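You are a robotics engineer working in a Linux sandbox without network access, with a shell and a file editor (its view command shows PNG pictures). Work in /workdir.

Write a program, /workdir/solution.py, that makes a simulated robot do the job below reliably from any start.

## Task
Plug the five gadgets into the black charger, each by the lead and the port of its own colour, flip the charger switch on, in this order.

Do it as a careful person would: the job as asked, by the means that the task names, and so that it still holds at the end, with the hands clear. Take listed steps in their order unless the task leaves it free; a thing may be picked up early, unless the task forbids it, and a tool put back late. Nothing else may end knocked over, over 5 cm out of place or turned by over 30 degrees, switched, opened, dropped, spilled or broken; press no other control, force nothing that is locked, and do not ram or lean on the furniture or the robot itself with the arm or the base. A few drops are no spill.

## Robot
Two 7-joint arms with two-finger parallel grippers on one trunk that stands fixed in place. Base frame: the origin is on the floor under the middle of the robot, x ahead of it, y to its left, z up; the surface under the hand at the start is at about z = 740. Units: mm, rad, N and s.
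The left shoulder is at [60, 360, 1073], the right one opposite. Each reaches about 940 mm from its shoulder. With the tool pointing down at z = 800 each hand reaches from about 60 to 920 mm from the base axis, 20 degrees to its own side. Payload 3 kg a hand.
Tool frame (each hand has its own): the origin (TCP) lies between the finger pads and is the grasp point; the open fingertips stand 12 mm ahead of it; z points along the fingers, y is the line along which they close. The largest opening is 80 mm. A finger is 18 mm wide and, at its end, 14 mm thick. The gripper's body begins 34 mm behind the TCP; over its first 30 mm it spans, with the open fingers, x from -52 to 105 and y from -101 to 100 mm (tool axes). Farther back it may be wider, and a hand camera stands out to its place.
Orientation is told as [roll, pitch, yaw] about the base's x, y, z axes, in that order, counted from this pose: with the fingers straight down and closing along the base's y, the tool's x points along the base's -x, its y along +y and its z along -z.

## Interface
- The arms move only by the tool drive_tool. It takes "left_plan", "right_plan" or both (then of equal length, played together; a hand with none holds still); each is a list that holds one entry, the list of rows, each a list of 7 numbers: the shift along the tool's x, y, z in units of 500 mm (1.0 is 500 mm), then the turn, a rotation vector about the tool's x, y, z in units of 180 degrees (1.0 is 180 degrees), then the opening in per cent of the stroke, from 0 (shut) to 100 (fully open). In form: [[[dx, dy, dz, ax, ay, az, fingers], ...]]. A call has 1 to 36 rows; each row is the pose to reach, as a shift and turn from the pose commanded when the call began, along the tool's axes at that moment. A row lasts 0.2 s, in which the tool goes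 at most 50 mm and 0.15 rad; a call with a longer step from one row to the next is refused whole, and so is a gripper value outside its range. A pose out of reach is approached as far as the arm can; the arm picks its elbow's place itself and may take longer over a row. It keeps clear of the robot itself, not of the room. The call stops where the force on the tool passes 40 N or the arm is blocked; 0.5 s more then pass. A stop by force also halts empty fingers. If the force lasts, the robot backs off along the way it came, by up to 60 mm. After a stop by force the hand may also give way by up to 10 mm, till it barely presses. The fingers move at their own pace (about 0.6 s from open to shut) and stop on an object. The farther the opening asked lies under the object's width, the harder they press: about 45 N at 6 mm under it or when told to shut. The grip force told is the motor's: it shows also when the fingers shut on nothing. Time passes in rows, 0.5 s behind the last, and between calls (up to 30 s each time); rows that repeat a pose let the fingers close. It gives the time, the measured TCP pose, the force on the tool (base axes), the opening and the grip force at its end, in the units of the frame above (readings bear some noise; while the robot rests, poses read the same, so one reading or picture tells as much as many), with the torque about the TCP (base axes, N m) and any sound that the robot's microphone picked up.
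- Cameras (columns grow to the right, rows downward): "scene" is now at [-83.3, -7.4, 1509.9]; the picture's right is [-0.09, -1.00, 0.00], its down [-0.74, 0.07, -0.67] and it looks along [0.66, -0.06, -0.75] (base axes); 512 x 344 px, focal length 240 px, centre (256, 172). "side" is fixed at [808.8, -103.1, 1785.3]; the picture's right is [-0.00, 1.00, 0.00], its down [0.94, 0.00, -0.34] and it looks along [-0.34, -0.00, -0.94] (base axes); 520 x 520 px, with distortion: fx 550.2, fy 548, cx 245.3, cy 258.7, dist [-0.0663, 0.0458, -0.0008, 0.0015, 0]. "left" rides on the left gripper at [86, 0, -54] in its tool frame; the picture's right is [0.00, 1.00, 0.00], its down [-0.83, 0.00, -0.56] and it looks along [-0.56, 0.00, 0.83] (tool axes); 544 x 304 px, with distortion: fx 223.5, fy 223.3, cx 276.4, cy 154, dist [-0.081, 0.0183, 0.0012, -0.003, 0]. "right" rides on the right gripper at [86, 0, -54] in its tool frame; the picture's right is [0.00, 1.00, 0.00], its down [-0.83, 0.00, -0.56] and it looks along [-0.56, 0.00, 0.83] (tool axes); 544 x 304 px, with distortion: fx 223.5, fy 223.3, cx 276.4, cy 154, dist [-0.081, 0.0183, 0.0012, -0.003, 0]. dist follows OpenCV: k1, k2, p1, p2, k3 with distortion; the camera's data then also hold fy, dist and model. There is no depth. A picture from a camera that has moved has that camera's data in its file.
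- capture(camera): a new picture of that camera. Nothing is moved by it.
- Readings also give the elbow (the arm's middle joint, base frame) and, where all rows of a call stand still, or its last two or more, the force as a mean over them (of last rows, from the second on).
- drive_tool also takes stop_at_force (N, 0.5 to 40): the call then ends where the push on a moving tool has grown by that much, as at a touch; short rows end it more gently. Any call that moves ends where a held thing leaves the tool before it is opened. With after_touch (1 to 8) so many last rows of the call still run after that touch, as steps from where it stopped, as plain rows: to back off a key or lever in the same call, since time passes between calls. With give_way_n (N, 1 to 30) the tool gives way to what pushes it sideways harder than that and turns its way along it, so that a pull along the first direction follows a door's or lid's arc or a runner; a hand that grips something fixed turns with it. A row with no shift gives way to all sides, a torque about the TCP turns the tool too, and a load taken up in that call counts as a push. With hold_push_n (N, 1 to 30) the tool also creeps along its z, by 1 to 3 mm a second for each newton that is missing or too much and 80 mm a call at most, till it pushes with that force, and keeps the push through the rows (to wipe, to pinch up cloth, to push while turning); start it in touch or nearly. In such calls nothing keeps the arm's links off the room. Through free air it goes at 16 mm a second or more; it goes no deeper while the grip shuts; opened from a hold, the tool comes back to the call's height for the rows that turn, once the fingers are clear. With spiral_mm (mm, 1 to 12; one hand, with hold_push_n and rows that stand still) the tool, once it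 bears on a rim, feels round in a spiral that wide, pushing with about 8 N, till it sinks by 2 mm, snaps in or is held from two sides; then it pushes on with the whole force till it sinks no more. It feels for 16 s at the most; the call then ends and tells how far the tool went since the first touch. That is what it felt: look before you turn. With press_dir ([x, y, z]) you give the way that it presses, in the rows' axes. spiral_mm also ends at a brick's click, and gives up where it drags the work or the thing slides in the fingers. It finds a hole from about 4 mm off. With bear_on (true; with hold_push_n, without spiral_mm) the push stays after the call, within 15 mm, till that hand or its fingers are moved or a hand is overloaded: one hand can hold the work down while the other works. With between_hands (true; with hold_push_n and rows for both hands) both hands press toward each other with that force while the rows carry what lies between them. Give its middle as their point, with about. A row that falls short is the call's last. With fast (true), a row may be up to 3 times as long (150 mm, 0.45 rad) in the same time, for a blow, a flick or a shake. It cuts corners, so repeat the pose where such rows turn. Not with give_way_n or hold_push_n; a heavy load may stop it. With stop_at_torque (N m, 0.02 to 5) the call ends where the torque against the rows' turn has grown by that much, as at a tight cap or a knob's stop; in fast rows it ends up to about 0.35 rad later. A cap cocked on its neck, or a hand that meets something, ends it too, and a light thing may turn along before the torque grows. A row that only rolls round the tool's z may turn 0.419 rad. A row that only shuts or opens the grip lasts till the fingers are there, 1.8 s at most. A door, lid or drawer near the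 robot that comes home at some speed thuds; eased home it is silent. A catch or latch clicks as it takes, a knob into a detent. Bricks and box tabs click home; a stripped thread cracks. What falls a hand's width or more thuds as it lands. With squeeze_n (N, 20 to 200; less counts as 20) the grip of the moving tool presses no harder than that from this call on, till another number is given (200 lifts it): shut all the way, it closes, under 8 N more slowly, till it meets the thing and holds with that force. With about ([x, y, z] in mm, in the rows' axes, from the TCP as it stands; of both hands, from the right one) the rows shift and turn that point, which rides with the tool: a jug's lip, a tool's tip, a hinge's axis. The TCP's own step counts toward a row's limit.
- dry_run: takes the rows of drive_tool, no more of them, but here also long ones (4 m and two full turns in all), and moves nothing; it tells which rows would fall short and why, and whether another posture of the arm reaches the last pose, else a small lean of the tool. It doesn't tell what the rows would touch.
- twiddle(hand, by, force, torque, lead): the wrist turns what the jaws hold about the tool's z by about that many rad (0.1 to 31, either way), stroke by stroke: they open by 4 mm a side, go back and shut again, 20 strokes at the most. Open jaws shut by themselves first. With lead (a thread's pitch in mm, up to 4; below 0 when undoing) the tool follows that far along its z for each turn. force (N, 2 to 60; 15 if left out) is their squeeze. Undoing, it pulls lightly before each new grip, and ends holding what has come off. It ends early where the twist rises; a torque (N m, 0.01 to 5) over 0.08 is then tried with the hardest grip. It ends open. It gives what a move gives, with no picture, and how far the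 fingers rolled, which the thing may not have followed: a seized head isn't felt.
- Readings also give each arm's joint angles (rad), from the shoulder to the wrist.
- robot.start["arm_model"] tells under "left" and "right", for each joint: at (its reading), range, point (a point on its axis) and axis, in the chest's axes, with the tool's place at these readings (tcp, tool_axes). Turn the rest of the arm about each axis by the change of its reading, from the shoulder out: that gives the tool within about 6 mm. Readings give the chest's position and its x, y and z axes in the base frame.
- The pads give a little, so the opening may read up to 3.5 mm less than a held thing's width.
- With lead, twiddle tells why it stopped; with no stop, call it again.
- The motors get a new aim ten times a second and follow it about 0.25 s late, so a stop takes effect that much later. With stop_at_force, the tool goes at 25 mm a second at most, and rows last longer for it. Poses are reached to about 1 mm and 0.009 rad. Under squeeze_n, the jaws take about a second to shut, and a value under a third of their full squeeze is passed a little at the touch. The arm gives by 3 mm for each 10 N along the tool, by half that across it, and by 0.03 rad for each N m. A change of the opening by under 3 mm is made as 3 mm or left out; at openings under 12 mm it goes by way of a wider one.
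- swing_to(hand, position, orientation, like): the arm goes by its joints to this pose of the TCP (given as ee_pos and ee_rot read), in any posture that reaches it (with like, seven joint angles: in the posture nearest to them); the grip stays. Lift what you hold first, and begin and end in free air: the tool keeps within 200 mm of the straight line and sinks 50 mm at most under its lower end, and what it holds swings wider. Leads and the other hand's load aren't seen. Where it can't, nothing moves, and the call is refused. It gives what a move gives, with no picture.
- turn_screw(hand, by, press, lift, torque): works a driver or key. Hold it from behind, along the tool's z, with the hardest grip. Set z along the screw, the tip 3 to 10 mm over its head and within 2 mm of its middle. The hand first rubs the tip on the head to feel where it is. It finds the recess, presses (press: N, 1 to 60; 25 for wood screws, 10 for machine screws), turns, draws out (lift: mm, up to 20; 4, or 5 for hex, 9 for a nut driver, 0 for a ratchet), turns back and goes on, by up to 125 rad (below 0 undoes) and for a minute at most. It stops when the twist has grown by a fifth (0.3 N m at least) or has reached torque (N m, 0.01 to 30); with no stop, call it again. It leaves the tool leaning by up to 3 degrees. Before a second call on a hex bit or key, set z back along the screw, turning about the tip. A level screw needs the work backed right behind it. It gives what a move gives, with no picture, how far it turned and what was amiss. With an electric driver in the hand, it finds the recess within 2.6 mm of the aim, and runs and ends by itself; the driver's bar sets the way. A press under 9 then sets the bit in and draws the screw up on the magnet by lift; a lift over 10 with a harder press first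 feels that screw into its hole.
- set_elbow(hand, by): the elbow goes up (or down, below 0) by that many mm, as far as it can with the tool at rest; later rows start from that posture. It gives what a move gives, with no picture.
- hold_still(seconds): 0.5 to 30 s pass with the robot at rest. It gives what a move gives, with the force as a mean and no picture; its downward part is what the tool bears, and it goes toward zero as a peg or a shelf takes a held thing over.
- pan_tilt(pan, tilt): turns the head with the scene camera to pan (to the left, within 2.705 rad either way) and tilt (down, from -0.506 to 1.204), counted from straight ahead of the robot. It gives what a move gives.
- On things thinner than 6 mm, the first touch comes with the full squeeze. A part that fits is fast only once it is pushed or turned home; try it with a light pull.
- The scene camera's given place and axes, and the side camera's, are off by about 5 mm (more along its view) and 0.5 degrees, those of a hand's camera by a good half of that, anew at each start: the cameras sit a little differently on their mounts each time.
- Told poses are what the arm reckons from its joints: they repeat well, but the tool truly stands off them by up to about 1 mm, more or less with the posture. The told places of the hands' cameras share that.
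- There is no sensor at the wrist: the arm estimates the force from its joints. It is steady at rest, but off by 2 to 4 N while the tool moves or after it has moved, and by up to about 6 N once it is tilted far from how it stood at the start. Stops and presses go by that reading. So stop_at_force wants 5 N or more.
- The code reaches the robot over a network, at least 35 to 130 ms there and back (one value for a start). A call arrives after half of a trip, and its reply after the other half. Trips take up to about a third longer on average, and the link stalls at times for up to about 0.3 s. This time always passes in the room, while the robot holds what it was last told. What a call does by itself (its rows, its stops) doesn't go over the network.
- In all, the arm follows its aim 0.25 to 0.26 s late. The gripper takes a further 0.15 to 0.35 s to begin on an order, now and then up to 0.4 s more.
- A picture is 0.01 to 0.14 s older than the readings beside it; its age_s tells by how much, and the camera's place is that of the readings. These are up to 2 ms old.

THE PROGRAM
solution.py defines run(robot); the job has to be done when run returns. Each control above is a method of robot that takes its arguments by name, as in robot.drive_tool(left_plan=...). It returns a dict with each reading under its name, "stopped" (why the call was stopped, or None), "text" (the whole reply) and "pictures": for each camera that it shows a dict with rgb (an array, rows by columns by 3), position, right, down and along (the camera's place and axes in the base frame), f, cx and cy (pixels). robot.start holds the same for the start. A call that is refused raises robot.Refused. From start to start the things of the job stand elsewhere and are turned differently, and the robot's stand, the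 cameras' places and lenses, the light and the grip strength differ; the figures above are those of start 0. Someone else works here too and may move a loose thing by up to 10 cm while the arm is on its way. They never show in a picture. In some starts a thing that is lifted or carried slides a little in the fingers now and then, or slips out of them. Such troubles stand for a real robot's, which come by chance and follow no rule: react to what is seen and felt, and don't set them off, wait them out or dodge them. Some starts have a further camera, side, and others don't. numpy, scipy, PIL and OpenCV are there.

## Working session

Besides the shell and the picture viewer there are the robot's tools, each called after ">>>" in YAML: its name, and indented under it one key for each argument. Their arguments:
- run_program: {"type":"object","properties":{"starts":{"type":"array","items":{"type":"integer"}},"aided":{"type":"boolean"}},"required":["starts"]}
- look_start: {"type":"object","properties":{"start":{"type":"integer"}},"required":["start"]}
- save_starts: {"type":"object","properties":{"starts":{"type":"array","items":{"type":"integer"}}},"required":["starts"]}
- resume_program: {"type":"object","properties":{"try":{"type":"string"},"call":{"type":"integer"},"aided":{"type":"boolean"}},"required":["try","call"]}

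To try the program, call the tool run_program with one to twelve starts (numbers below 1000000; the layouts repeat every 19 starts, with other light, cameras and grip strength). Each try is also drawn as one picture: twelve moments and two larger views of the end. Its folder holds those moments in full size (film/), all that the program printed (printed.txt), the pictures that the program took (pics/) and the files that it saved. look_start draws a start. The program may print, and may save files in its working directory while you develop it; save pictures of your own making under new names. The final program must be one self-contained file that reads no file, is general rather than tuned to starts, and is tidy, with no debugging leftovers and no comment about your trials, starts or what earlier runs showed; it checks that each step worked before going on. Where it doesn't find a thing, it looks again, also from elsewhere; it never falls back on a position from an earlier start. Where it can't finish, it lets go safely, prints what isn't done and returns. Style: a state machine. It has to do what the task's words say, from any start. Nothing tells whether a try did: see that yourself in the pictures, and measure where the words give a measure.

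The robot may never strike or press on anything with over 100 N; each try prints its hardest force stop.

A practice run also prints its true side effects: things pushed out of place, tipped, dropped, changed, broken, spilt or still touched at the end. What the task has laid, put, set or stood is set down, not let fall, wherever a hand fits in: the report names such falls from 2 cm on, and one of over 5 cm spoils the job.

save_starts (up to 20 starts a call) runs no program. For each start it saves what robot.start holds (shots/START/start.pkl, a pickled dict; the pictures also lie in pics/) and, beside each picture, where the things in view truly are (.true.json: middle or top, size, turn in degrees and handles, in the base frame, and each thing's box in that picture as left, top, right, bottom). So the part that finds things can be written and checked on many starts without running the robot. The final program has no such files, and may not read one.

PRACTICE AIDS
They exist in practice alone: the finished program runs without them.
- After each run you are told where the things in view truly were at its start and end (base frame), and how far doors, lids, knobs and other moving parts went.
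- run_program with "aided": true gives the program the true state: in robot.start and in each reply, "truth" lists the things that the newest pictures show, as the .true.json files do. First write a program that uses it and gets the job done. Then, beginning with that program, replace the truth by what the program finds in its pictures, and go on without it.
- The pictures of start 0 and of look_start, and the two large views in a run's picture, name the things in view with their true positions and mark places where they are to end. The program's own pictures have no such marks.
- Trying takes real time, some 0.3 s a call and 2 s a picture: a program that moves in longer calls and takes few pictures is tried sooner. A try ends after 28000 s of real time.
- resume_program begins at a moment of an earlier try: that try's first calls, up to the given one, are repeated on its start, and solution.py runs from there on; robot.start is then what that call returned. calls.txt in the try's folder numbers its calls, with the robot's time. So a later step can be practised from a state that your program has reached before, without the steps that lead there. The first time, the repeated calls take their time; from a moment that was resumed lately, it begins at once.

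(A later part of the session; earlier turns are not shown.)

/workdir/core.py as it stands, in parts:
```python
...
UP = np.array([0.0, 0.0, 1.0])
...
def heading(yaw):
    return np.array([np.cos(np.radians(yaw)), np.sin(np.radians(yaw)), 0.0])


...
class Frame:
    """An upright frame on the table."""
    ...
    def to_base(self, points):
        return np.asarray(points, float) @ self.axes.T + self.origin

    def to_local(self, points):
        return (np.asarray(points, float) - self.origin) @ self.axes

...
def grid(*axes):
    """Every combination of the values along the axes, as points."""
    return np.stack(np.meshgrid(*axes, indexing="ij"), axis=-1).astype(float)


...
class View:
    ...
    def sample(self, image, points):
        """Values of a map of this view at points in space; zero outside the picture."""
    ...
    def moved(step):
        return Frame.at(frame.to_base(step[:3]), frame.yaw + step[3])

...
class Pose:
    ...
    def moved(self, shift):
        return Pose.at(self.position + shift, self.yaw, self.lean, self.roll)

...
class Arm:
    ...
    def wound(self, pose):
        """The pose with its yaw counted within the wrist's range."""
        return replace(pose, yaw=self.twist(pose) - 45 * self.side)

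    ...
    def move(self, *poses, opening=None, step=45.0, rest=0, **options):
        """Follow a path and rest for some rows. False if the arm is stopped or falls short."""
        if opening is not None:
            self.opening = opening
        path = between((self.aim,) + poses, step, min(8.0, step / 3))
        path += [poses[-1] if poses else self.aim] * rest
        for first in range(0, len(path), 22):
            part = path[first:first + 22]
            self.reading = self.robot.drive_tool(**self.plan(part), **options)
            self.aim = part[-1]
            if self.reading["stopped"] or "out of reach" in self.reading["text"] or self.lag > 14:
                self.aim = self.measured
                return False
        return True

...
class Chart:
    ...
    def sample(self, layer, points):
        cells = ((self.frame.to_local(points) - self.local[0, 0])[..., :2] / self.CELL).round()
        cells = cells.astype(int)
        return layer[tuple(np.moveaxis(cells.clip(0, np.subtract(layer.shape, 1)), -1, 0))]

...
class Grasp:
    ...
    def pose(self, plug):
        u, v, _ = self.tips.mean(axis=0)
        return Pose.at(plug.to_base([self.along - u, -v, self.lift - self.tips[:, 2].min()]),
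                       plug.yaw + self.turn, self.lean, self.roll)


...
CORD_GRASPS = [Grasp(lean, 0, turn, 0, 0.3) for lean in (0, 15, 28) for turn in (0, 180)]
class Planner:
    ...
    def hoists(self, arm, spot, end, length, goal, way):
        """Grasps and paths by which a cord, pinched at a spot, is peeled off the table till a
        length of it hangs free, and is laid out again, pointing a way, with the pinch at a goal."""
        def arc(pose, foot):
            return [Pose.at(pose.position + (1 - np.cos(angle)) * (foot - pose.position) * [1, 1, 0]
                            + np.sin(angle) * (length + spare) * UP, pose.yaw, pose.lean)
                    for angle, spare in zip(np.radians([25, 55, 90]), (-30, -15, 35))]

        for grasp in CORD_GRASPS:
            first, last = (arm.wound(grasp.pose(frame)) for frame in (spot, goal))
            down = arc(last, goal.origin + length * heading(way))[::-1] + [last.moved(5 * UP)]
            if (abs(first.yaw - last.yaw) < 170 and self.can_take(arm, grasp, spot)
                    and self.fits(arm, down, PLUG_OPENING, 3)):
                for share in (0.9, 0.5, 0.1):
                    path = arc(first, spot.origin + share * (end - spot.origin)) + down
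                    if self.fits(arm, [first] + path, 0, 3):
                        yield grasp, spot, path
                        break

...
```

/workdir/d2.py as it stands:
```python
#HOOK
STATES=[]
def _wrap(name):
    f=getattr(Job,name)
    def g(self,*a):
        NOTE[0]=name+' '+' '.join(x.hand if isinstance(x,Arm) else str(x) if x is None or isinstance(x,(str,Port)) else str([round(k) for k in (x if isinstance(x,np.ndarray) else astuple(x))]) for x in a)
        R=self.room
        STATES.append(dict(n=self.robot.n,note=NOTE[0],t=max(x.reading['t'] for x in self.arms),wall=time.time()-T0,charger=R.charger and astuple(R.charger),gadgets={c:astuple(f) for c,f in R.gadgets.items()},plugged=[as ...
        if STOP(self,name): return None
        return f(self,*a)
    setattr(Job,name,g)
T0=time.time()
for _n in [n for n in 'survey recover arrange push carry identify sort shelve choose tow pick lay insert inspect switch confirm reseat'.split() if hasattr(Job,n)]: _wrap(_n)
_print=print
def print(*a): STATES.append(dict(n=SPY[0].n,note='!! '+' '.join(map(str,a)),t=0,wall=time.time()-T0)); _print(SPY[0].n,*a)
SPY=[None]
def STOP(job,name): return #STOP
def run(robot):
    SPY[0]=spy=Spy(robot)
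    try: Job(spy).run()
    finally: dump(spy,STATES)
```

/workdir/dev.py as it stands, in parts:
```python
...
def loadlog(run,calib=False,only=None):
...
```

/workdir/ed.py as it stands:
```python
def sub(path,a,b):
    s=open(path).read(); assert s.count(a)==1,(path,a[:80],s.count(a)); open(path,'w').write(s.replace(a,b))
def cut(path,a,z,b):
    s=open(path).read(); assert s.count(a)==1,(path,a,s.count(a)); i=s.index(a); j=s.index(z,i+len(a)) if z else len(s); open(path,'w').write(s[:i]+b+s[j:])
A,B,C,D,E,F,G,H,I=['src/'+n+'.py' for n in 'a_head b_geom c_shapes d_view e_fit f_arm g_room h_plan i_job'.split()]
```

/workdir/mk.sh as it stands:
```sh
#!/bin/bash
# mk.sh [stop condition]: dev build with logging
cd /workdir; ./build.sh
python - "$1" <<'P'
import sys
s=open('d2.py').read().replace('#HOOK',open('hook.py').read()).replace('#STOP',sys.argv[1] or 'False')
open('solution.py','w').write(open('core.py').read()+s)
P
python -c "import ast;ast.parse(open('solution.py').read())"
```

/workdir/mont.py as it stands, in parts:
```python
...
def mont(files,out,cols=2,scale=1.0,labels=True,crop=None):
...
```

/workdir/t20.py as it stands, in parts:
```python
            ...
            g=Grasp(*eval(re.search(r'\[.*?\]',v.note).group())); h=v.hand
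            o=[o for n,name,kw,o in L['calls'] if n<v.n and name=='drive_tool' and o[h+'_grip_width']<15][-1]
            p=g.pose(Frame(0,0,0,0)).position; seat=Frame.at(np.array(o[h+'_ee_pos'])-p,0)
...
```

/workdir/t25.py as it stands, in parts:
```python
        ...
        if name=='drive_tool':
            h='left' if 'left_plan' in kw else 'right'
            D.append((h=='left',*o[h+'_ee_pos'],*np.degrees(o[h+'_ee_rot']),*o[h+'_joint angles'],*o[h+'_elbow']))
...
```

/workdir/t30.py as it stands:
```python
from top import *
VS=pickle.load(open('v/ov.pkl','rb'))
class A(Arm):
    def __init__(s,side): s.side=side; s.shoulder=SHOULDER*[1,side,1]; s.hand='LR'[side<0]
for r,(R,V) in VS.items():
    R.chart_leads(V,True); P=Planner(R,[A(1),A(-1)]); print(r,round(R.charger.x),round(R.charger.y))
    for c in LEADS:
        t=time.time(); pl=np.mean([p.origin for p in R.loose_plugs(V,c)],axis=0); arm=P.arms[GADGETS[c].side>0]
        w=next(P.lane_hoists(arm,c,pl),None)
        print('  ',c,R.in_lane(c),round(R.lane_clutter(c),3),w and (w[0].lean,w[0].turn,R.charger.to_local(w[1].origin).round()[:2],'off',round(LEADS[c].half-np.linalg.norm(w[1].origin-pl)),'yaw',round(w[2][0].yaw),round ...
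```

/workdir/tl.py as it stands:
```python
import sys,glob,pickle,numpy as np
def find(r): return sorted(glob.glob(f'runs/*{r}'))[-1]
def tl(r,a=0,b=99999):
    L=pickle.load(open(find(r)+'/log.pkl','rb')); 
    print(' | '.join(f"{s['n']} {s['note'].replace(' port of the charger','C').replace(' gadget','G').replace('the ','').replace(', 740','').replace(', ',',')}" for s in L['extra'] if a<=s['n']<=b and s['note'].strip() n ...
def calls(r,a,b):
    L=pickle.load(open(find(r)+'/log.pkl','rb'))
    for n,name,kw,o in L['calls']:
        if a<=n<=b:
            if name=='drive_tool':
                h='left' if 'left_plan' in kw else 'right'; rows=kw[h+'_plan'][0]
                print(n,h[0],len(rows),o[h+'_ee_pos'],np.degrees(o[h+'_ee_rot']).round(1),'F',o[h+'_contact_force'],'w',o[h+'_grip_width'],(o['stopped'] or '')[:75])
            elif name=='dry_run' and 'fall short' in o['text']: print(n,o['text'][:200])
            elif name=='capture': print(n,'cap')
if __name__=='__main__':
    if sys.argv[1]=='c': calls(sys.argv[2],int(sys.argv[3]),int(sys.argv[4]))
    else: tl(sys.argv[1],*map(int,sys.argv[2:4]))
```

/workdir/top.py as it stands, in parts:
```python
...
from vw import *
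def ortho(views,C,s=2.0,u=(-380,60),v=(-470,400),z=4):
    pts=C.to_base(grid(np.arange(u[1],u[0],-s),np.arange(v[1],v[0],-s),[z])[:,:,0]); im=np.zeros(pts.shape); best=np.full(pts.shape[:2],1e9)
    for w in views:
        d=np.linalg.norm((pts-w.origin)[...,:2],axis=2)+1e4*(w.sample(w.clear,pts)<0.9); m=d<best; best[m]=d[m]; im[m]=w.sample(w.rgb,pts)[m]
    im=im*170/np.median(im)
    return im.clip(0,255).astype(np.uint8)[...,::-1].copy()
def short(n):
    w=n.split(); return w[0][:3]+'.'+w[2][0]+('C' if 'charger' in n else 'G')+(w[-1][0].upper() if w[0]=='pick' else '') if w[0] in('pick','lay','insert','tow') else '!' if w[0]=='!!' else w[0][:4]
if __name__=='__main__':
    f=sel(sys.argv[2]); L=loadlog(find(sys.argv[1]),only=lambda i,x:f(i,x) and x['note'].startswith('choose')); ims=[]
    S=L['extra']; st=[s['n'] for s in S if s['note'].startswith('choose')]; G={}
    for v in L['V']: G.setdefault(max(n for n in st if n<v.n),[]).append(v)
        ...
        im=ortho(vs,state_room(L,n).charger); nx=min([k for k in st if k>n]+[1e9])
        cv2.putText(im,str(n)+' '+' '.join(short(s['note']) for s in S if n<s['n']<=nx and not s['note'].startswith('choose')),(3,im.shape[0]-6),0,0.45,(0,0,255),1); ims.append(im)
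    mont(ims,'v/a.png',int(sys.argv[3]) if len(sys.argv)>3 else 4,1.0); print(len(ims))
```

View /workdir/v/a.png

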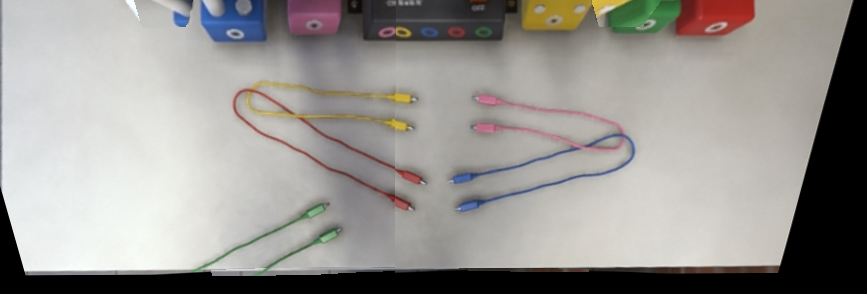

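```bash
cd /workdir && python - <<'P'
from ed import *
sub(H,'''        for grasp in CORD_GRASPS:
            first, last = (arm.wound(grasp.pose(frame)) for frame in (spot, goal))
            down = arc(last, goal.origin + length * heading(way))[::-1] + [last.moved(5 * UP)]
''','''        for run, grasp in itertools.product((length, 0.8 * length), CORD_GRASPS):
            first, last = (arm.wound(grasp.pose(frame)) for frame in (spot, goal))
            down = arc(last, goal.origin + run * heading(way))[::-1] + [last.moved(5 * UP)]
''')
P
./mk.sh "name=='choose'" && python t30.py | grep -A1 -E "215|217"
```

```text
015_start215 763 52
   pink False 0.066 (0, 0, array([-117., -252.]), 'off', 38, 'yaw', 75, -65, 'z', 1066, np.float64(0.96)) 0.5
--
015_start217 764 50
   pink False 0.091 (15, 0, array([ -40., -366.]), 'off', 3, 'yaw', 30, -65, 'z', 1034, np.float64(0.93)) 0.5
```

>>> run_program:
  starts: [4,6,7,9]

```text
start 4: the program ran to its end; ended at 578 s after 360 calls; force stops 3, the hardest at 40 N; side effects: none; picture: runs/016_start4/film.png
truly, at the start (base frame, mm): green lead middle [292.0, 130.0, 742.0]; green plug middle [317.0, -6.0, 746.0], turned -164.0 degrees; green plug middle [356.0, 7.0, 746.0], turned -158.0 degrees; red lead middle [486.0, 325.0, 742.0]; red plug middle [485.0, 162.0, 746.0], turned 114.0 degrees; red plug middle [527.0, 167.0, 746.0], turned -69.0 degrees; yellow lead middle [455.0, 173.0, 743.0]; yellow plug middle [483.0, 44.0, 746.0], turned -60.0 degrees; yellow plug middle [521.0, 60.0, 746.0], turned 48.0 degrees; blue lead middle [438.0, -251.0, 742.0]; blue plug middle [385.0, -112.0, 746.0], turned 63.0 degrees; blue plug middle [426.0, -103.0, 746.0], turned 89.0 degrees; pink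 lead middle [520.0, -165.0, 742.0]; pink plug middle [540.0, -43.0, 746.0], turned 46.0 degrees; pink plug middle [580.0, -57.0, 746.0], turned 40.0 degrees; charger switch middle [657.0, -70.0, 797.0], turned to -9.0 degrees (shut -9.0, open 9.0)
truly, at the end (base frame, mm): green lead middle [351.0, 484.0, 744.0]; green plug middle [309.0, 301.0, 746.0], turned 139.0 degrees; green plug middle [365.0, 452.0, 748.0], turned -151.0 degrees; red lead middle [410.0, 502.0, 742.0]; red plug middle [379.0, 350.0, 746.0], turned -116.0 degrees; red plug middle [436.0, 333.0, 746.0], turned 75.0 degrees; yellow lead middle [491.0, 538.0, 742.0]; yellow plug middle [460.0, 413.0, 746.0], turned -42.0 degrees; yellow plug middle [520.0, 405.0, 746.0], turned -47.0 degrees; blue lead middle [357.0, -172.0, 742.0]; blue plug middle [412.0, -78.0, 746.0], turned 67.0 degrees; blue plug middle [501.0, -76.0, 746.0], turned -141.0 degrees; pink lead middle [381.0, -24.0, 742.0]; pink plug middle [471.0, 56.0, 746.0], turned -16.0 degrees; pink plug middle [508.0, 0.0, 746.0], turned 151.0 degrees; charger switch middle [657.0, -70.0, 797.0], turned to -9.0 degrees (shut -9.0, open 9.0)
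truly, parts that move: charger switch turns from -9 (shut) to 9 (open) degrees: -9 at the start, -9 to -9 on the way, -9 at the end
360 Not done: the pink gadget has no plug in it; the pink port of the charger has no plug in it; the blue gadget has no plug in it; the blue port of the charger has no plug in it; the yellow port of the charger has no plug in it; the yellow gadget has no plug in it; the red port of the charger has no plug in it; the red gadget has no plug in it; the green port of the charger has no plug in it; the green gadget has no plug in it; the charger isn't switched on.

start 6: the program ran to its end; ended at 713 s after 736 calls; force stops 1, the hardest at 40 N; side effects: none; picture: runs/016_start6/film.png
truly, at the start (base frame, mm): green lead middle [429.0, 340.0, 740.0]; green plug middle [472.0, 209.0, 746.0], turned -133.0 degrees; green plug middle [509.0, 228.0, 746.0], turned -153.0 degrees; red lead middle [614.0, 235.0, 743.0]; red plug middle [522.0, 99.0, 746.0], turned 142.0 degrees; red plug middle [560.0, 82.0, 746.0], turned -176.0 degrees; yellow lead middle [671.0, 230.0, 743.0]; yellow plug middle [637.0, 102.0, 746.0], turned -27.0 degrees; yellow plug middle [677.0, 96.0, 746.0], turned 33.0 degrees; blue lead middle [573.0, -141.0, 743.0]; blue plug middle [517.0, -3.0, 746.0], turned -163.0 degrees; blue plug middle [558.0, 7.0, 746.0], turned -168.0 degrees; pink lead middle [634.0, -149.0, 743.0]; pink plug middle [633.0, -28.0, 746.0], turned 14.0 degrees; pink plug middle [674.0, -31.0, 746.0], turned -28.0 degrees; charger switch middle [807.0, -20.0, 797.0], turned to -9.0 degrees (shut -9.0, open 9.0)
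truly, at the end (base frame, mm): green lead middle [707.0, 556.0, 744.0]; green plug middle [588.0, 658.0, 746.0], turned 113.0 degrees; green plug middle [578.0, 441.0, 746.0], turned -159.0 degrees; red lead middle [577.0, 467.0, 745.0]; red plug middle [445.0, 393.0, 746.0], turned 46.0 degrees; red plug middle [489.0, 601.0, 746.0], turned 42.0 degrees; yellow lead middle [647.0, 592.0, 743.0]; yellow plug middle [625.0, 495.0, 746.0], turned -122.0 degrees; yellow plug middle [751.0, 457.0, 746.0], turned -54.0 degrees; blue lead middle [543.0, -156.0, 746.0]; blue plug middle [647.0, -10.0, 746.0], turned -34.0 degrees; blue plug middle [607.0, -115.0, 746.0], turned 7.0 degrees; pink lead middle [523.0, -154.0, 744.0]; pink plug middle [425.0, -164.0, 746.0], turned -143.0 degrees; pink plug middle [618.0, 16.0, 746.0], turned -41.0 degrees; charger switch middle [807.0, -20.0, 797.0], turned to -9.0 degrees (shut -9.0, open 9.0)
truly, parts that move: charger switch turns from -9 (shut) to 9 (open) degrees: -9 at the start, -9 to -9 on the way, -9 at the end
187 The yellow lead can't be laid in its lane.
230 The left hand was stopped on its way.
356 The red lead can't be laid in its lane.
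385 The right hand was stopped on its way.
518 The blue lead can't be laid in its lane.
622 The blue lead can't be laid in its lane.
728 The pink lead can't be laid in its lane.
736 Not done: the pink gadget has no plug in it; the pink port of the charger has no plug in it; the blue gadget has no plug in it; the blue port of the charger has no plug in it; the yellow port of the charger has no plug in it; the yellow gadget has no plug in it; the red port of the charger has no plug in it; the red gadget has no plug in it; the green port of the charger has no plug in it; the green gadget has no plug in it; the charger isn't switched on.

start 7: the program ran to its end; ended at 677 s after 413 calls; force stops 0; side effects: none; picture: runs/016_start7/film.png
truly, at the start (base frame, mm): green lead middle [472.0, 127.0, 742.0]; green plug middle [455.0, -10.0, 746.0], turned -88.0 degrees; green plug middle [497.0, -9.0, 746.0], turned -115.0 degrees; red lead middle [545.0, 119.0, 743.0]; red plug middle [548.0, -45.0, 746.0], turned -138.0 degrees; red plug middle [589.0, -38.0, 746.0], turned -88.0 degrees; yellow lead middle [603.0, 78.0, 743.0]; yellow plug middle [670.0, -37.0, 746.0], turned -144.0 degrees; yellow plug middle [702.0, -11.0, 746.0], turned -145.0 degrees; blue lead middle [556.0, -283.0, 744.0]; blue plug middle [488.0, -151.0, 746.0], turned 22.0 degrees; blue plug middle [528.0, -138.0, 746.0], turned 38.0 degrees; pink lead middle [597.0, -301.0, 743.0]; pink plug middle [596.0, -173.0, 746.0], turned 178.0 degrees; pink plug middle [638.0, -191.0, 746.0], turned -176.0 degrees; charger switch middle [807.0, -120.0, 797.0], turned to -9.0 degrees (shut -9.0, open 9.0)
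truly, at the end (base frame, mm): green lead middle [472.0, 409.0, 742.0]; green plug middle [440.0, 275.0, 746.0], turned -92.0 degrees; green plug middle [511.0, 274.0, 746.0], turned -143.0 degrees; red lead middle [553.0, 464.0, 743.0]; red plug middle [531.0, 326.0, 746.0], turned -48.0 degrees; red plug middle [587.0, 292.0, 746.0], turned 173.0 degrees; yellow lead middle [674.0, 488.0, 744.0]; yellow plug middle [632.0, 353.0, 746.0], turned 135.0 degrees; yellow plug middle [681.0, 378.0, 746.0], turned 173.0 degrees; blue lead middle [513.0, -242.0, 744.0]; blue plug middle [530.0, -149.0, 746.0], turned 99.0 degrees; blue plug middle [660.0, -120.0, 746.0], turned -69.0 degrees; pink lead middle [481.0, -294.0, 749.0]; pink plug middle [502.0, -207.0, 748.0], turned -60.0 degrees; pink plug middle [597.0, -211.0, 746.0], turned 140.0 degrees; charger switch middle [807.0, -120.0, 797.0], turned to -9.0 degrees (shut -9.0, open 9.0)
truly, parts that move: charger switch turns from -9 (shut) to 9 (open) degrees: -9 at the start, -9 to -9 on the way, -9 at the end
413 Not done: the pink gadget has no plug in it; the pink port of the charger has no plug in it; the blue gadget has no plug in it; the blue port of the charger has no plug in it; the yellow port of the charger has no plug in it; the yellow gadget has no plug in it; the red port of the charger has no plug in it; the red gadget has no plug in it; the green port of the charger has no plug in it; the green gadget has no plug in it; the charger isn't switched on.

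start 9: the program ran to its end; ended at 661 s after 448 calls; force stops 0; side effects: none; picture: runs/016_start9/film.png
truly, at the start (base frame, mm): green lead middle [531.0, 206.0, 742.0]; green plug middle [449.0, 94.0, 746.0], turned -122.0 degrees; green plug middle [486.0, 75.0, 746.0], turned -118.0 degrees; red lead middle [588.0, 99.0, 743.0]; red plug middle [492.0, -34.0, 746.0], turned 101.0 degrees; red plug middle [531.0, -53.0, 746.0], turned 60.0 degrees; yellow lead middle [546.0, 83.0, 744.0]; yellow plug middle [576.0, -47.0, 747.0], turned -67.0 degrees; yellow plug middle [615.0, -31.0, 746.0], turned 161.0 degrees; blue lead middle [477.0, -426.0, 742.0]; blue plug middle [494.0, -279.0, 746.0], turned 35.0 degrees; blue plug middle [535.0, -290.0, 746.0], turned 62.0 degrees; pink lead middle [660.0, -279.0, 742.0]; pink plug middle [643.0, -160.0, 746.0], turned 81.0 degrees; pink plug middle [685.0, -156.0, 746.0], turned -134.0 degrees; charger switch middle [757.0, -170.0, 797.0], turned to -9.0 degrees (shut -9.0, open 9.0)
truly, at the end (base frame, mm): green lead middle [446.0, 362.0, 743.0]; green plug middle [414.0, 207.0, 746.0], turned 146.0 degrees; green plug middle [467.0, 255.0, 746.0], turned -70.0 degrees; red lead middle [510.0, 415.0, 742.0]; red plug middle [505.0, 258.0, 746.0], turned -19.0 degrees; red plug middle [524.0, 251.0, 746.0], turned 123.0 degrees; yellow lead middle [611.0, 440.0, 744.0]; yellow plug middle [578.0, 273.0, 746.0], turned 166.0 degrees; yellow plug middle [641.0, 388.0, 747.0], turned -50.0 degrees; blue lead middle [463.0, -272.0, 742.0]; blue plug middle [534.0, -172.0, 746.0], turned 66.0 degrees; blue plug middle [604.0, -185.0, 746.0], turned -91.0 degrees; pink lead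 middle [482.0, -122.0, 742.0]; pink plug middle [572.0, -47.0, 746.0], turned 65.0 degrees; pink plug middle [607.0, -93.0, 746.0], turned -100.0 degrees; charger switch middle [757.0, -170.0, 797.0], turned to -9.0 degrees (shut -9.0, open 9.0)
truly, parts that move: charger switch turns from -9 (shut) to 9 (open) degrees: -9 at the start, -9 to -9 on the way, -9 at the end
119 The left hand was stopped on its way.
448 Not done: the pink gadget has no plug in it; the pink port of the charger has no plug in it; the blue gadget has no plug in it; the blue port of the charger has no plug in it; the yellow port of the charger has no plug in it; the yellow gadget has no plug in it; the red port of the charger has no plug in it; the red gadget has no plug in it; the green port of the charger has no plug in it; the green gadget has no plug in it; the charger isn't switched on.
```

```bash
cd /workdir && for r in 016_start4 016_start6 016_start7 016_start9; do python tl.py $r 0 9999 1800; echo; done; cat vw.py; sed -i "s/x\['note'\].startswith('choose'))/x['note'].startswith(('choose','sort')))/; s/if s\['note'\].startswith('choose')\]/if s['note'].startswith(('choose','sort'))]/; s/not s\['note'\].startswith('choose'))/not s['note'].startswith(('choose','sort')))/" top.py; sed -i "s/return w\[0\]\[:3\]+'.'+w\[2\]\[0\]/return 'sh.'+w[1] if w[0]=='shelve' else w[0][:3]+'.'+w[2][0]/; s/v=(-470,400)/v=(-520,660)/; s/s=2.0,u/s=2.4,u/" top.py; python top.py 016_start6 0-9999 3
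```

```text
0 survey  | 30 push red right | 43 push pink left | 60 push blue left | 73 carry yellow right | 91 push green right | 103 push green right | 116 push yellow right | 129 identify  | 132 sort  | 141 shelve green [338,1] | 158 sort  | 164 shelve red [506,165] | 181 sort  | 187 shelve yellow [503,51] | 204 sort  | 210 shelve green [346,353] | 227 sort  | 233 shelve green [335,346] | 250 sort  | 256 sort  | 265 shelve pink [559,-49] | 282 sort  | 288 shelve blue [403,-106] | 305 sort  | 311 shelve blue [455,-77] | 328 sort  | 334 shelve blue [457,-75] | 351 sort  | 357 sort  | 360 !! Not done: pinkG has no plug in it; pinkC has no plug in it; blueG has no plug in it; blueC has no plug in it; yellowC has no plug in it; yellowG has no plug in it; redC has no plug in it; redG has no plug in it; greenC has no plug in it; greenG has no plug in it; charger isn't switched on. wall 590

0 survey  | 30 push green right | 43 push red right | 55 push yellow right | 68 push pink left | 84 push blue left | 96 identify  | 99 sort  | 105 shelve green [491,218] | 122 sort  | 128 shelve yellow [658,99] | 145 sort  | 151 shelve red [622,439] | 168 sort  | 174 shelve yellow [613,413] | 187 !! The yellow lead can't be laid in its lane. | 187 sort  | 193 shelve red [606,388] | 210 sort  | 216 shelve green [492,395] | 230 !! The left hand was stopped on its way. | 230 recover  | 233 survey  | 261 sort  | 269 shelve yellow [614,411] | 286 sort  | 345 shelve red [466,497] | 356 !! The red lead can't be laid in its lane. | 356 sort  | 362 sort  | 373 shelve pink [654,-29] | 385 !! The right hand was stopped on its way. | 385 recover  | 387 survey  | 415 sort  | 421 shelve blue [540,2] | 518 !! The blue lead can't be laid in its lane. | 518 sort  | 610 shelve blue [539,3] | 622 !! The blue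 lead can't be laid in its lane. | 622 sort  | 635 shelve pink [696,-25] | 675 sort  | 683 shelve blue [529,256] | 702 sort  | 710 shelve pink [525,-76] | 728 !! The pink lead can't be laid in its lane. | 728 sort  | 734 sort  | 736 !! Not done: pinkG has no plug in it; pinkC has no plug in it; blueG has no plug in it; blueC has no plug in it; yellowC has no plug in it; yellowG has no plug in it; redC has no plug in it; redG has no plug in it; greenC has no plug in it; greenG has no plug in it; charger isn't switched on. wall 1081

0 survey  | 30 push pink left | 45 push blue left | 57 carry yellow right | 75 push green right | 88 push yellow right | 100 carry red right | 117 push red right | 129 identify  | 132 sort  | 141 shelve red [570,-40] | 158 sort  | 164 shelve green [477,-9] | 181 sort  | 187 shelve yellow [675,-30] | 204 sort  | 210 shelve red [563,303] | 227 sort  | 233 shelve yellow [614,195] | 251 sort  | 258 shelve yellow [735,467] | 276 sort  | 282 shelve red [564,304] | 299 sort  | 309 sort  | 318 shelve pink [618,-183] | 335 sort  | 341 shelve blue [664,18] | 358 sort  | 364 shelve blue [599,-129] | 381 sort  | 388 shelve blue [589,-127] | 405 sort  | 411 sort  | 413 !! Not done: pinkG has no plug in it; pinkC has no plug in it; blueG has no plug in it; blueC has no plug in it; yellowC has no plug in it; yellowG has no plug in it; redC has no plug in it; redG has no plug in it; greenC has no plug in it; greenG has no plug in it; charger isn't switched on. wall 804

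0 survey  | 30 push blue left | 48 push pink left | 51 push green right | 66 push yellow right | 79 push green right | 92 push red right | 106 carry pink left | 119 !! The left hand was stopped on its way. | 119 recover  | 121 survey  | 149 push pink left | 165 identify  | 168 sort  | 174 shelve green [467,85] | 191 sort  | 197 shelve yellow [586,-38] | 214 sort  | 220 shelve red [516,-44] | 237 sort  | 243 shelve yellow [584,324] | 260 sort  | 266 shelve green [440,228] | 283 sort  | 289 shelve green [442,231] | 306 sort  | 312 shelve yellow [618,322] | 329 sort  | 335 sort  | 344 shelve pink [662,-157] | 370 sort  | 376 shelve blue [512,-286] | 393 sort  | 399 shelve blue [567,-173] | 416 sort  | 422 shelve blue [566,-177] | 439 sort  | 445 sort  | 448 !! Not done: pinkG has no plug in it; pinkC has no plug in it; blueG has no plug in it; blueC has no plug in it; yellowC has no plug in it; yellowG has no plug in it; redC has no plug in it; redG has no plug in it; greenC has no plug in it; greenG has no plug in it; charger isn't switched on. wall 692

# vw.py run n-list|a-b [cols] [scale] : logged views, upright
from dev import *
from tl import find
import sys
def sel(spec):
    r=[tuple(map(int,p.split('-'))) for p in spec.split(',')]
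    return lambda i,x: any(p[0]<=x['n']<=p[-1] for p in r)
def state_room(L,n):
    s=[s for s in L['extra'] if s['n']<=n and 'gadgets' in s][-1]; R=Room()
    R.charger=s['charger'] and Frame(*s['charger']); R.gadgets={c:Frame(*f) for c,f in s['gadgets'].items()}; R.plugged={Port(*p) for p in s['plugged']}; R.sockets=s.get('sockets') or dict(pink=76,yellow=38,blue=0,red=-38,green=-76)
    return R
def lab(v,im=None):
    im=(bgr(v) if im is None else im)[::-1,::-1].copy(); cv2.putText(im,f'{v.n} {v.note[:44]}',(3,im.shape[0]-8),0,0.5,(0,255,255),1); return im
if __name__=='__main__':
    L=loadlog(find(sys.argv[1]),only=sel(sys.argv[2]))
    mont([lab(v) for v in L['V']],'v/a.png',int(sys.argv[3]) if len(sys.argv)>3 else 3,float(sys.argv[4]) if len(sys.argv)>4 else 0.8); print(len(L['V']))
16
```

View /workdir/v/a.png

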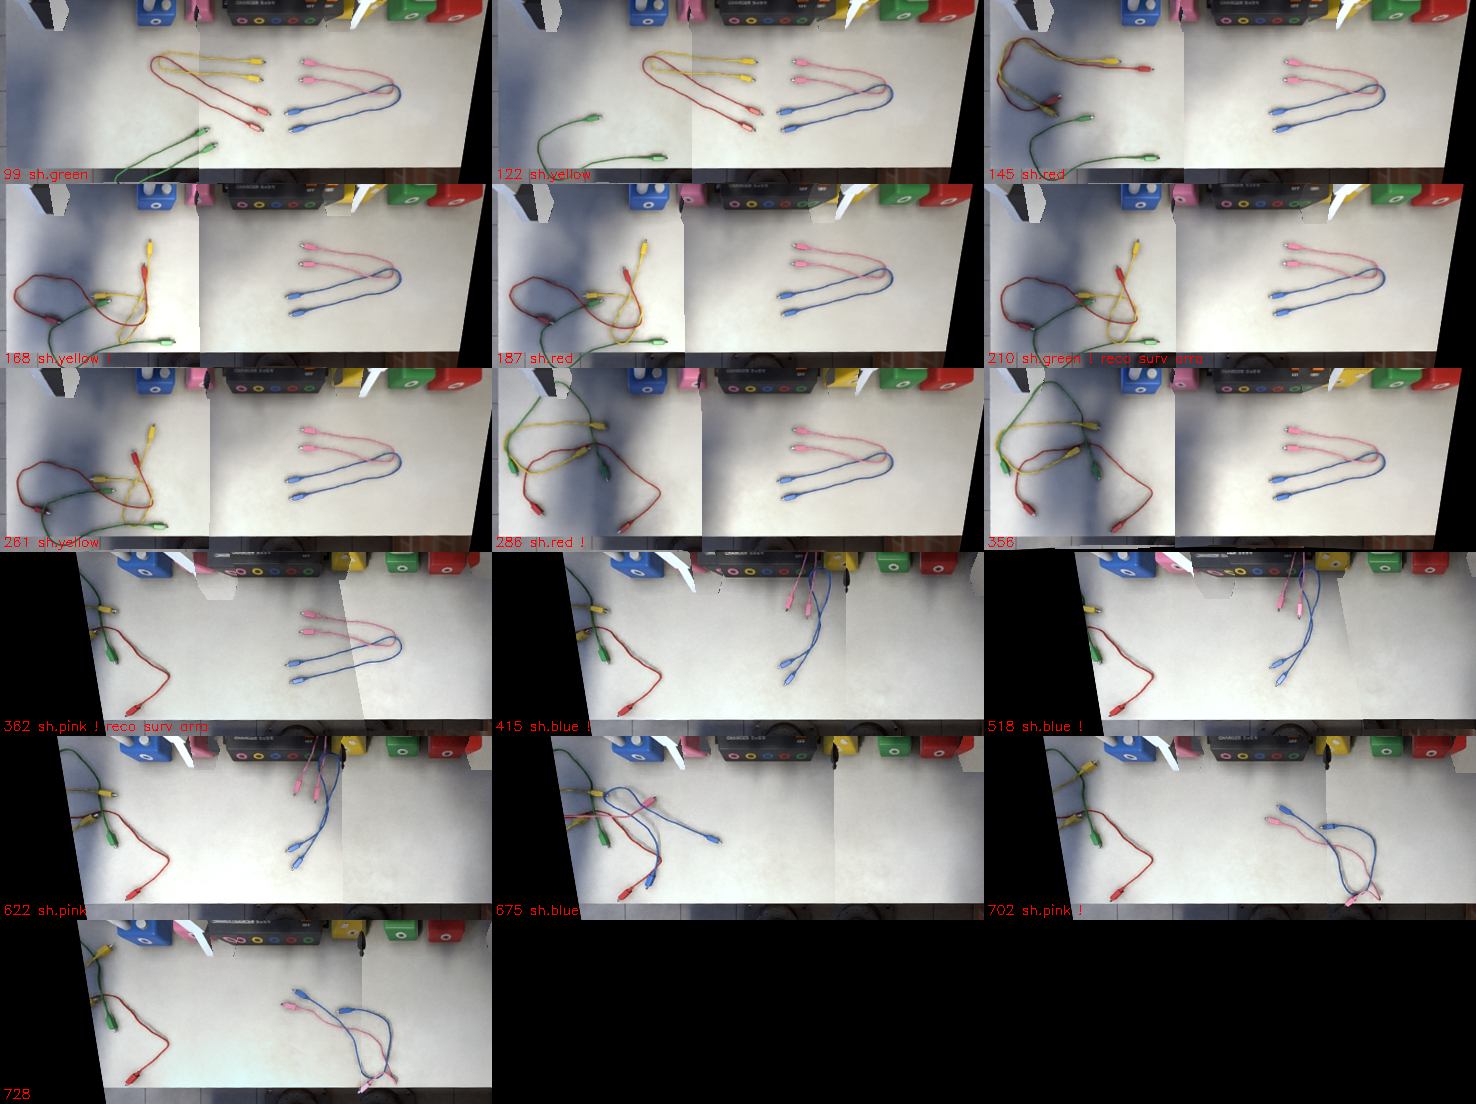

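```bash
cd /workdir && python top.py 016_start4 0-9999 3 && cp v/a.png v/b.png && python top.py 016_start7 0-9999 3 && cp v/a.png v/c.png && python top.py 016_start9 0-9999 3
```

```text
11
13
13
```

View /workdir/v/b.png

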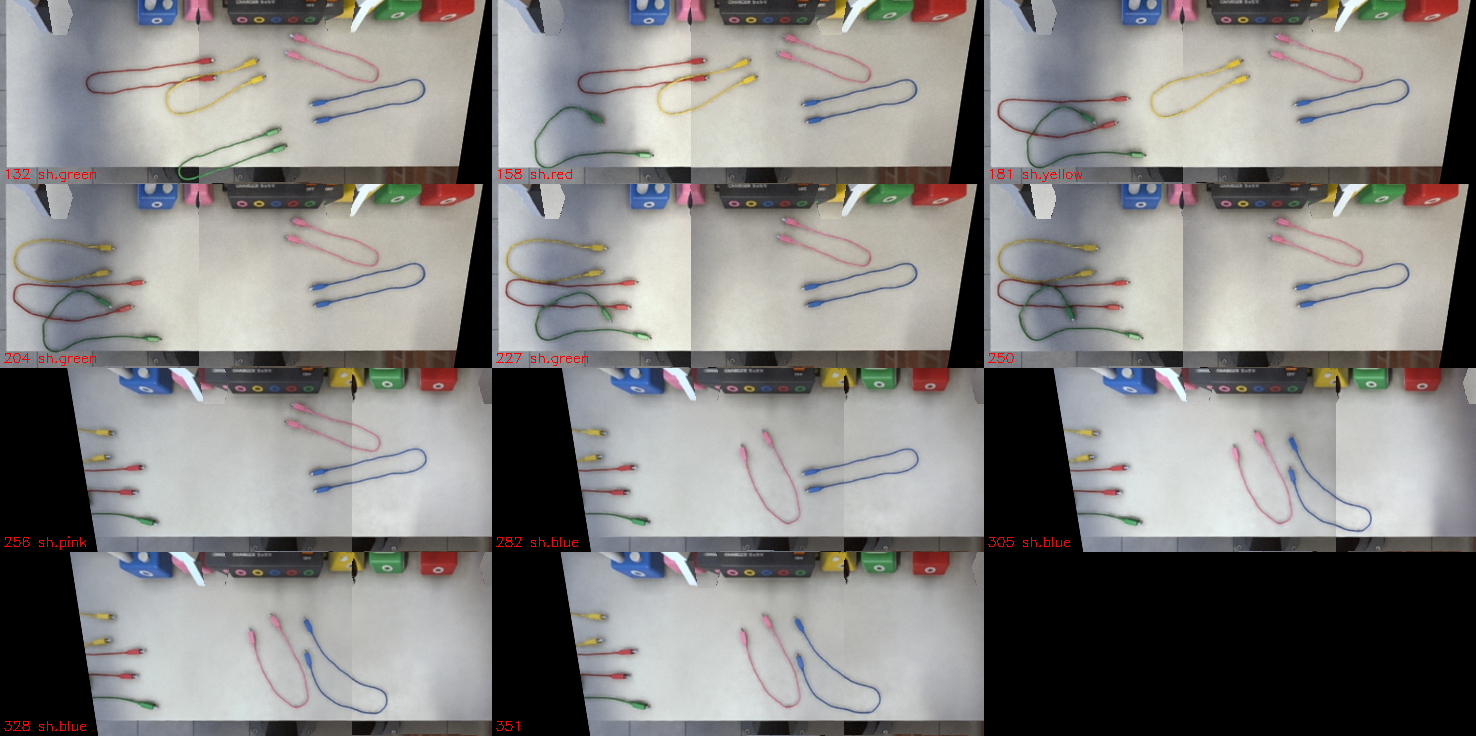

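View /workdir/v/c.png

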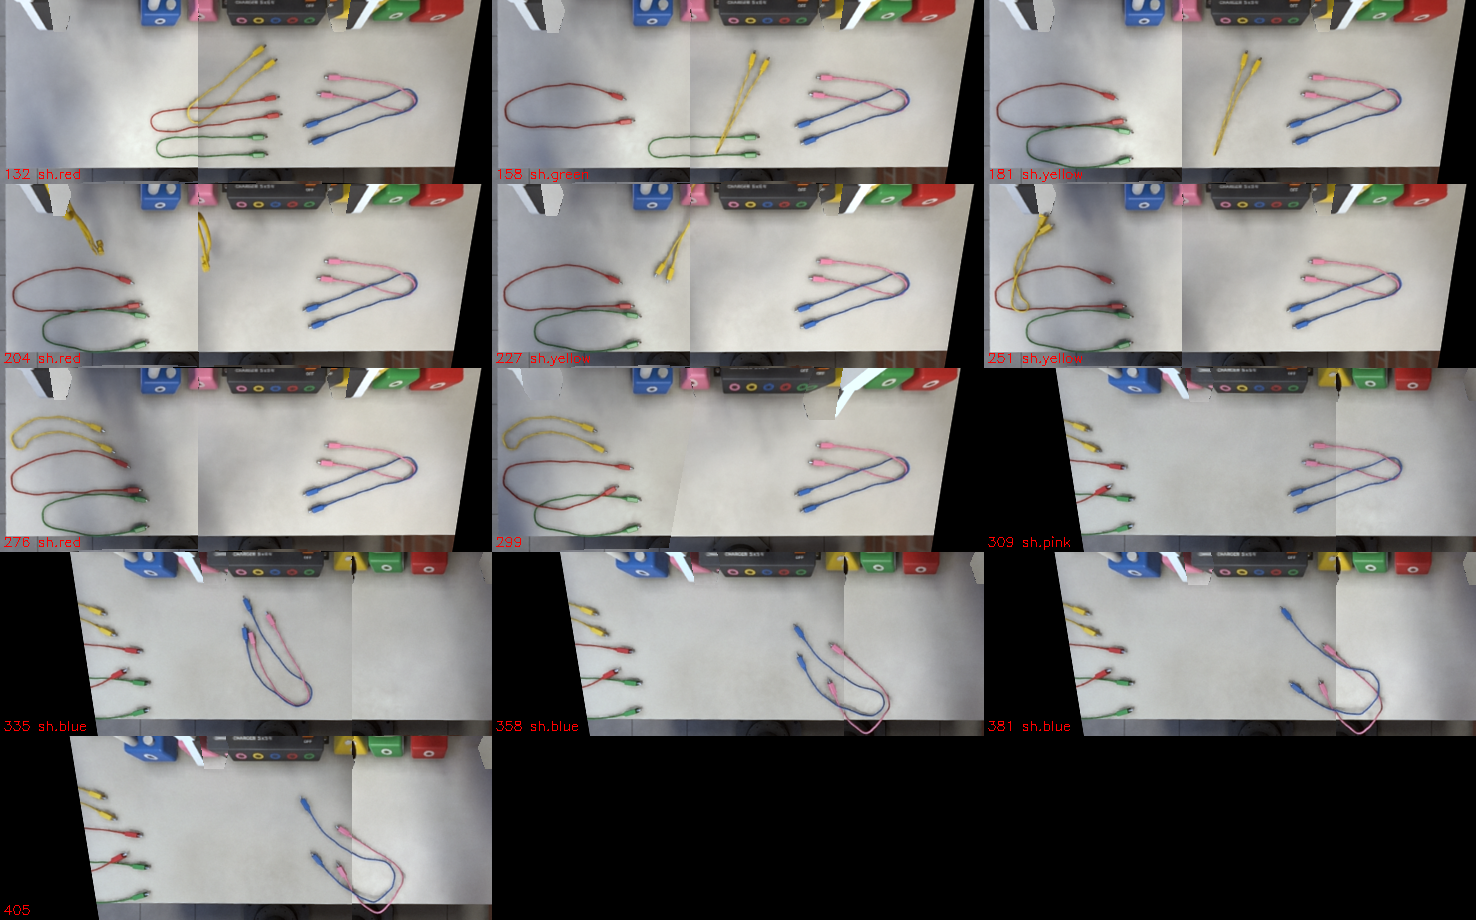

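View /workdir/v/a.png

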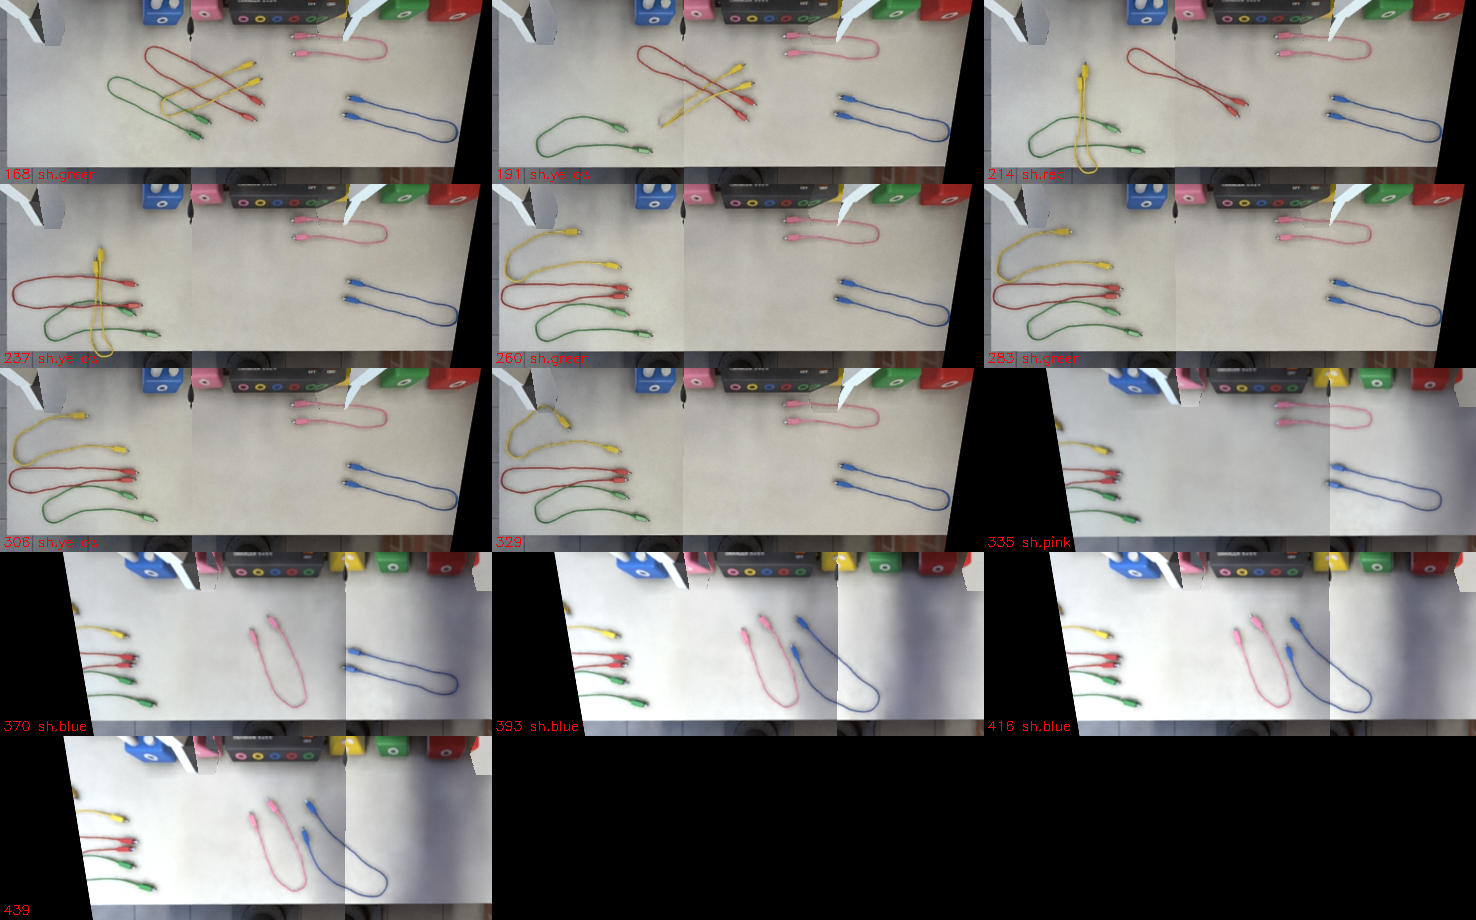

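```bash
cd /workdir && cat > t32.py <<'P'
from top import *
ims=[]
for r,a in [('016_start6',128),('016_start6',373),('016_start7',141),('016_start7',187),('016_start7',318),('016_start9',174),('016_start9',197),('016_start4',164)]:
    L=loadlog(find(r),only=lambda i,x:a<x['n']<a+12 and x['note'].startswith('shelve')); v=L['V'][0]; h=v.hand if hasattr(v,'hand') else None
    cs=[(n,kw,o) for n,name,kw,o in L['calls'] if a<n<a+17 and name=='drive_tool']
    for n,kw,o in cs:
        h='left' if 'left_plan' in kw else 'right'
        if kw[h+'_plan'][0][-1][6]==0: break
    p=np.array(o[h+'_ee_pos']); rot=np.degrees(o[h+'_ee_rot']); ws=[o2[h+'_grip_width'] for n2,kw2,o2 in cs if n2>=n and h+'_plan' in kw2][:4]
    print(r,a,p,rot.round(),ws)
    F=Frame(p[0],p[1],740,0); pts=F.to_base(grid(np.arange(60,-60,-1/3),np.arange(60,-60,-1/3),[3])[:,:,0]); im=v.sample(v.rgb,pts); im=(im*180/np.median(im)).clip(0,255).astype(np.uint8)[...,::-1].copy()
    G=Frame(p[0],p[1],740,rot[2])
    for s in(-1,1):
        q=F.to_local(G.to_base([[-9,12*s,0],[9,12*s,0],[9,26*s,0],[-9,26*s,0]])); cv2.polylines(im,[np.int32(np.c_[(60-q[:,1])*3,(60-q[:,0])*3])],True,(0,0,0),1)
    cv2.putText(im,f'{r[4:]} {v.note[7:14]} {ws[0]}',(3,350),0,0.5,(0,0,255),1); ims.append(im)
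mont(ims,'v/a.png',4,1.0)
P
python t32.py
```

```text
016_start6 128 [650.5 251.9 752.3] [-0.  0. 75.] [2.8, 2.8, 2.8, 2.8]
016_start6 373 [ 642.8 -202.6  755.3] [-0. -0. 75.] [2.0, 1.4, 0.0, 24.1]
016_start7 141 [533.4 245.4 752.5] [0. 0. 0.] [2.3, 2.0, 2.0, 2.0]
016_start7 187 [473.5  47.8 752.7] [  0.   0. -15.] [2.0, 2.0, 2.0, 2.0]
016_start7 318 [ 561.9 -378.6  752.3] [ -0.  -0. -60.] [2.6, 2.6, 2.6, 2.6]
016_start9 174 [588.2 281.9 752.3] [  0.   0. -90.] [1.6, 1.6, 1.6, 1.6]
016_start9 197 [472.3 156.1 752.4] [  0.   0. -45.] [2.3, 2.3, 2.3, 2.3]
016_start4 164 [464.8 449.4 752.9] [-0. -0. 30.] [1.9, 1.9, 1.9, 1.9]
```

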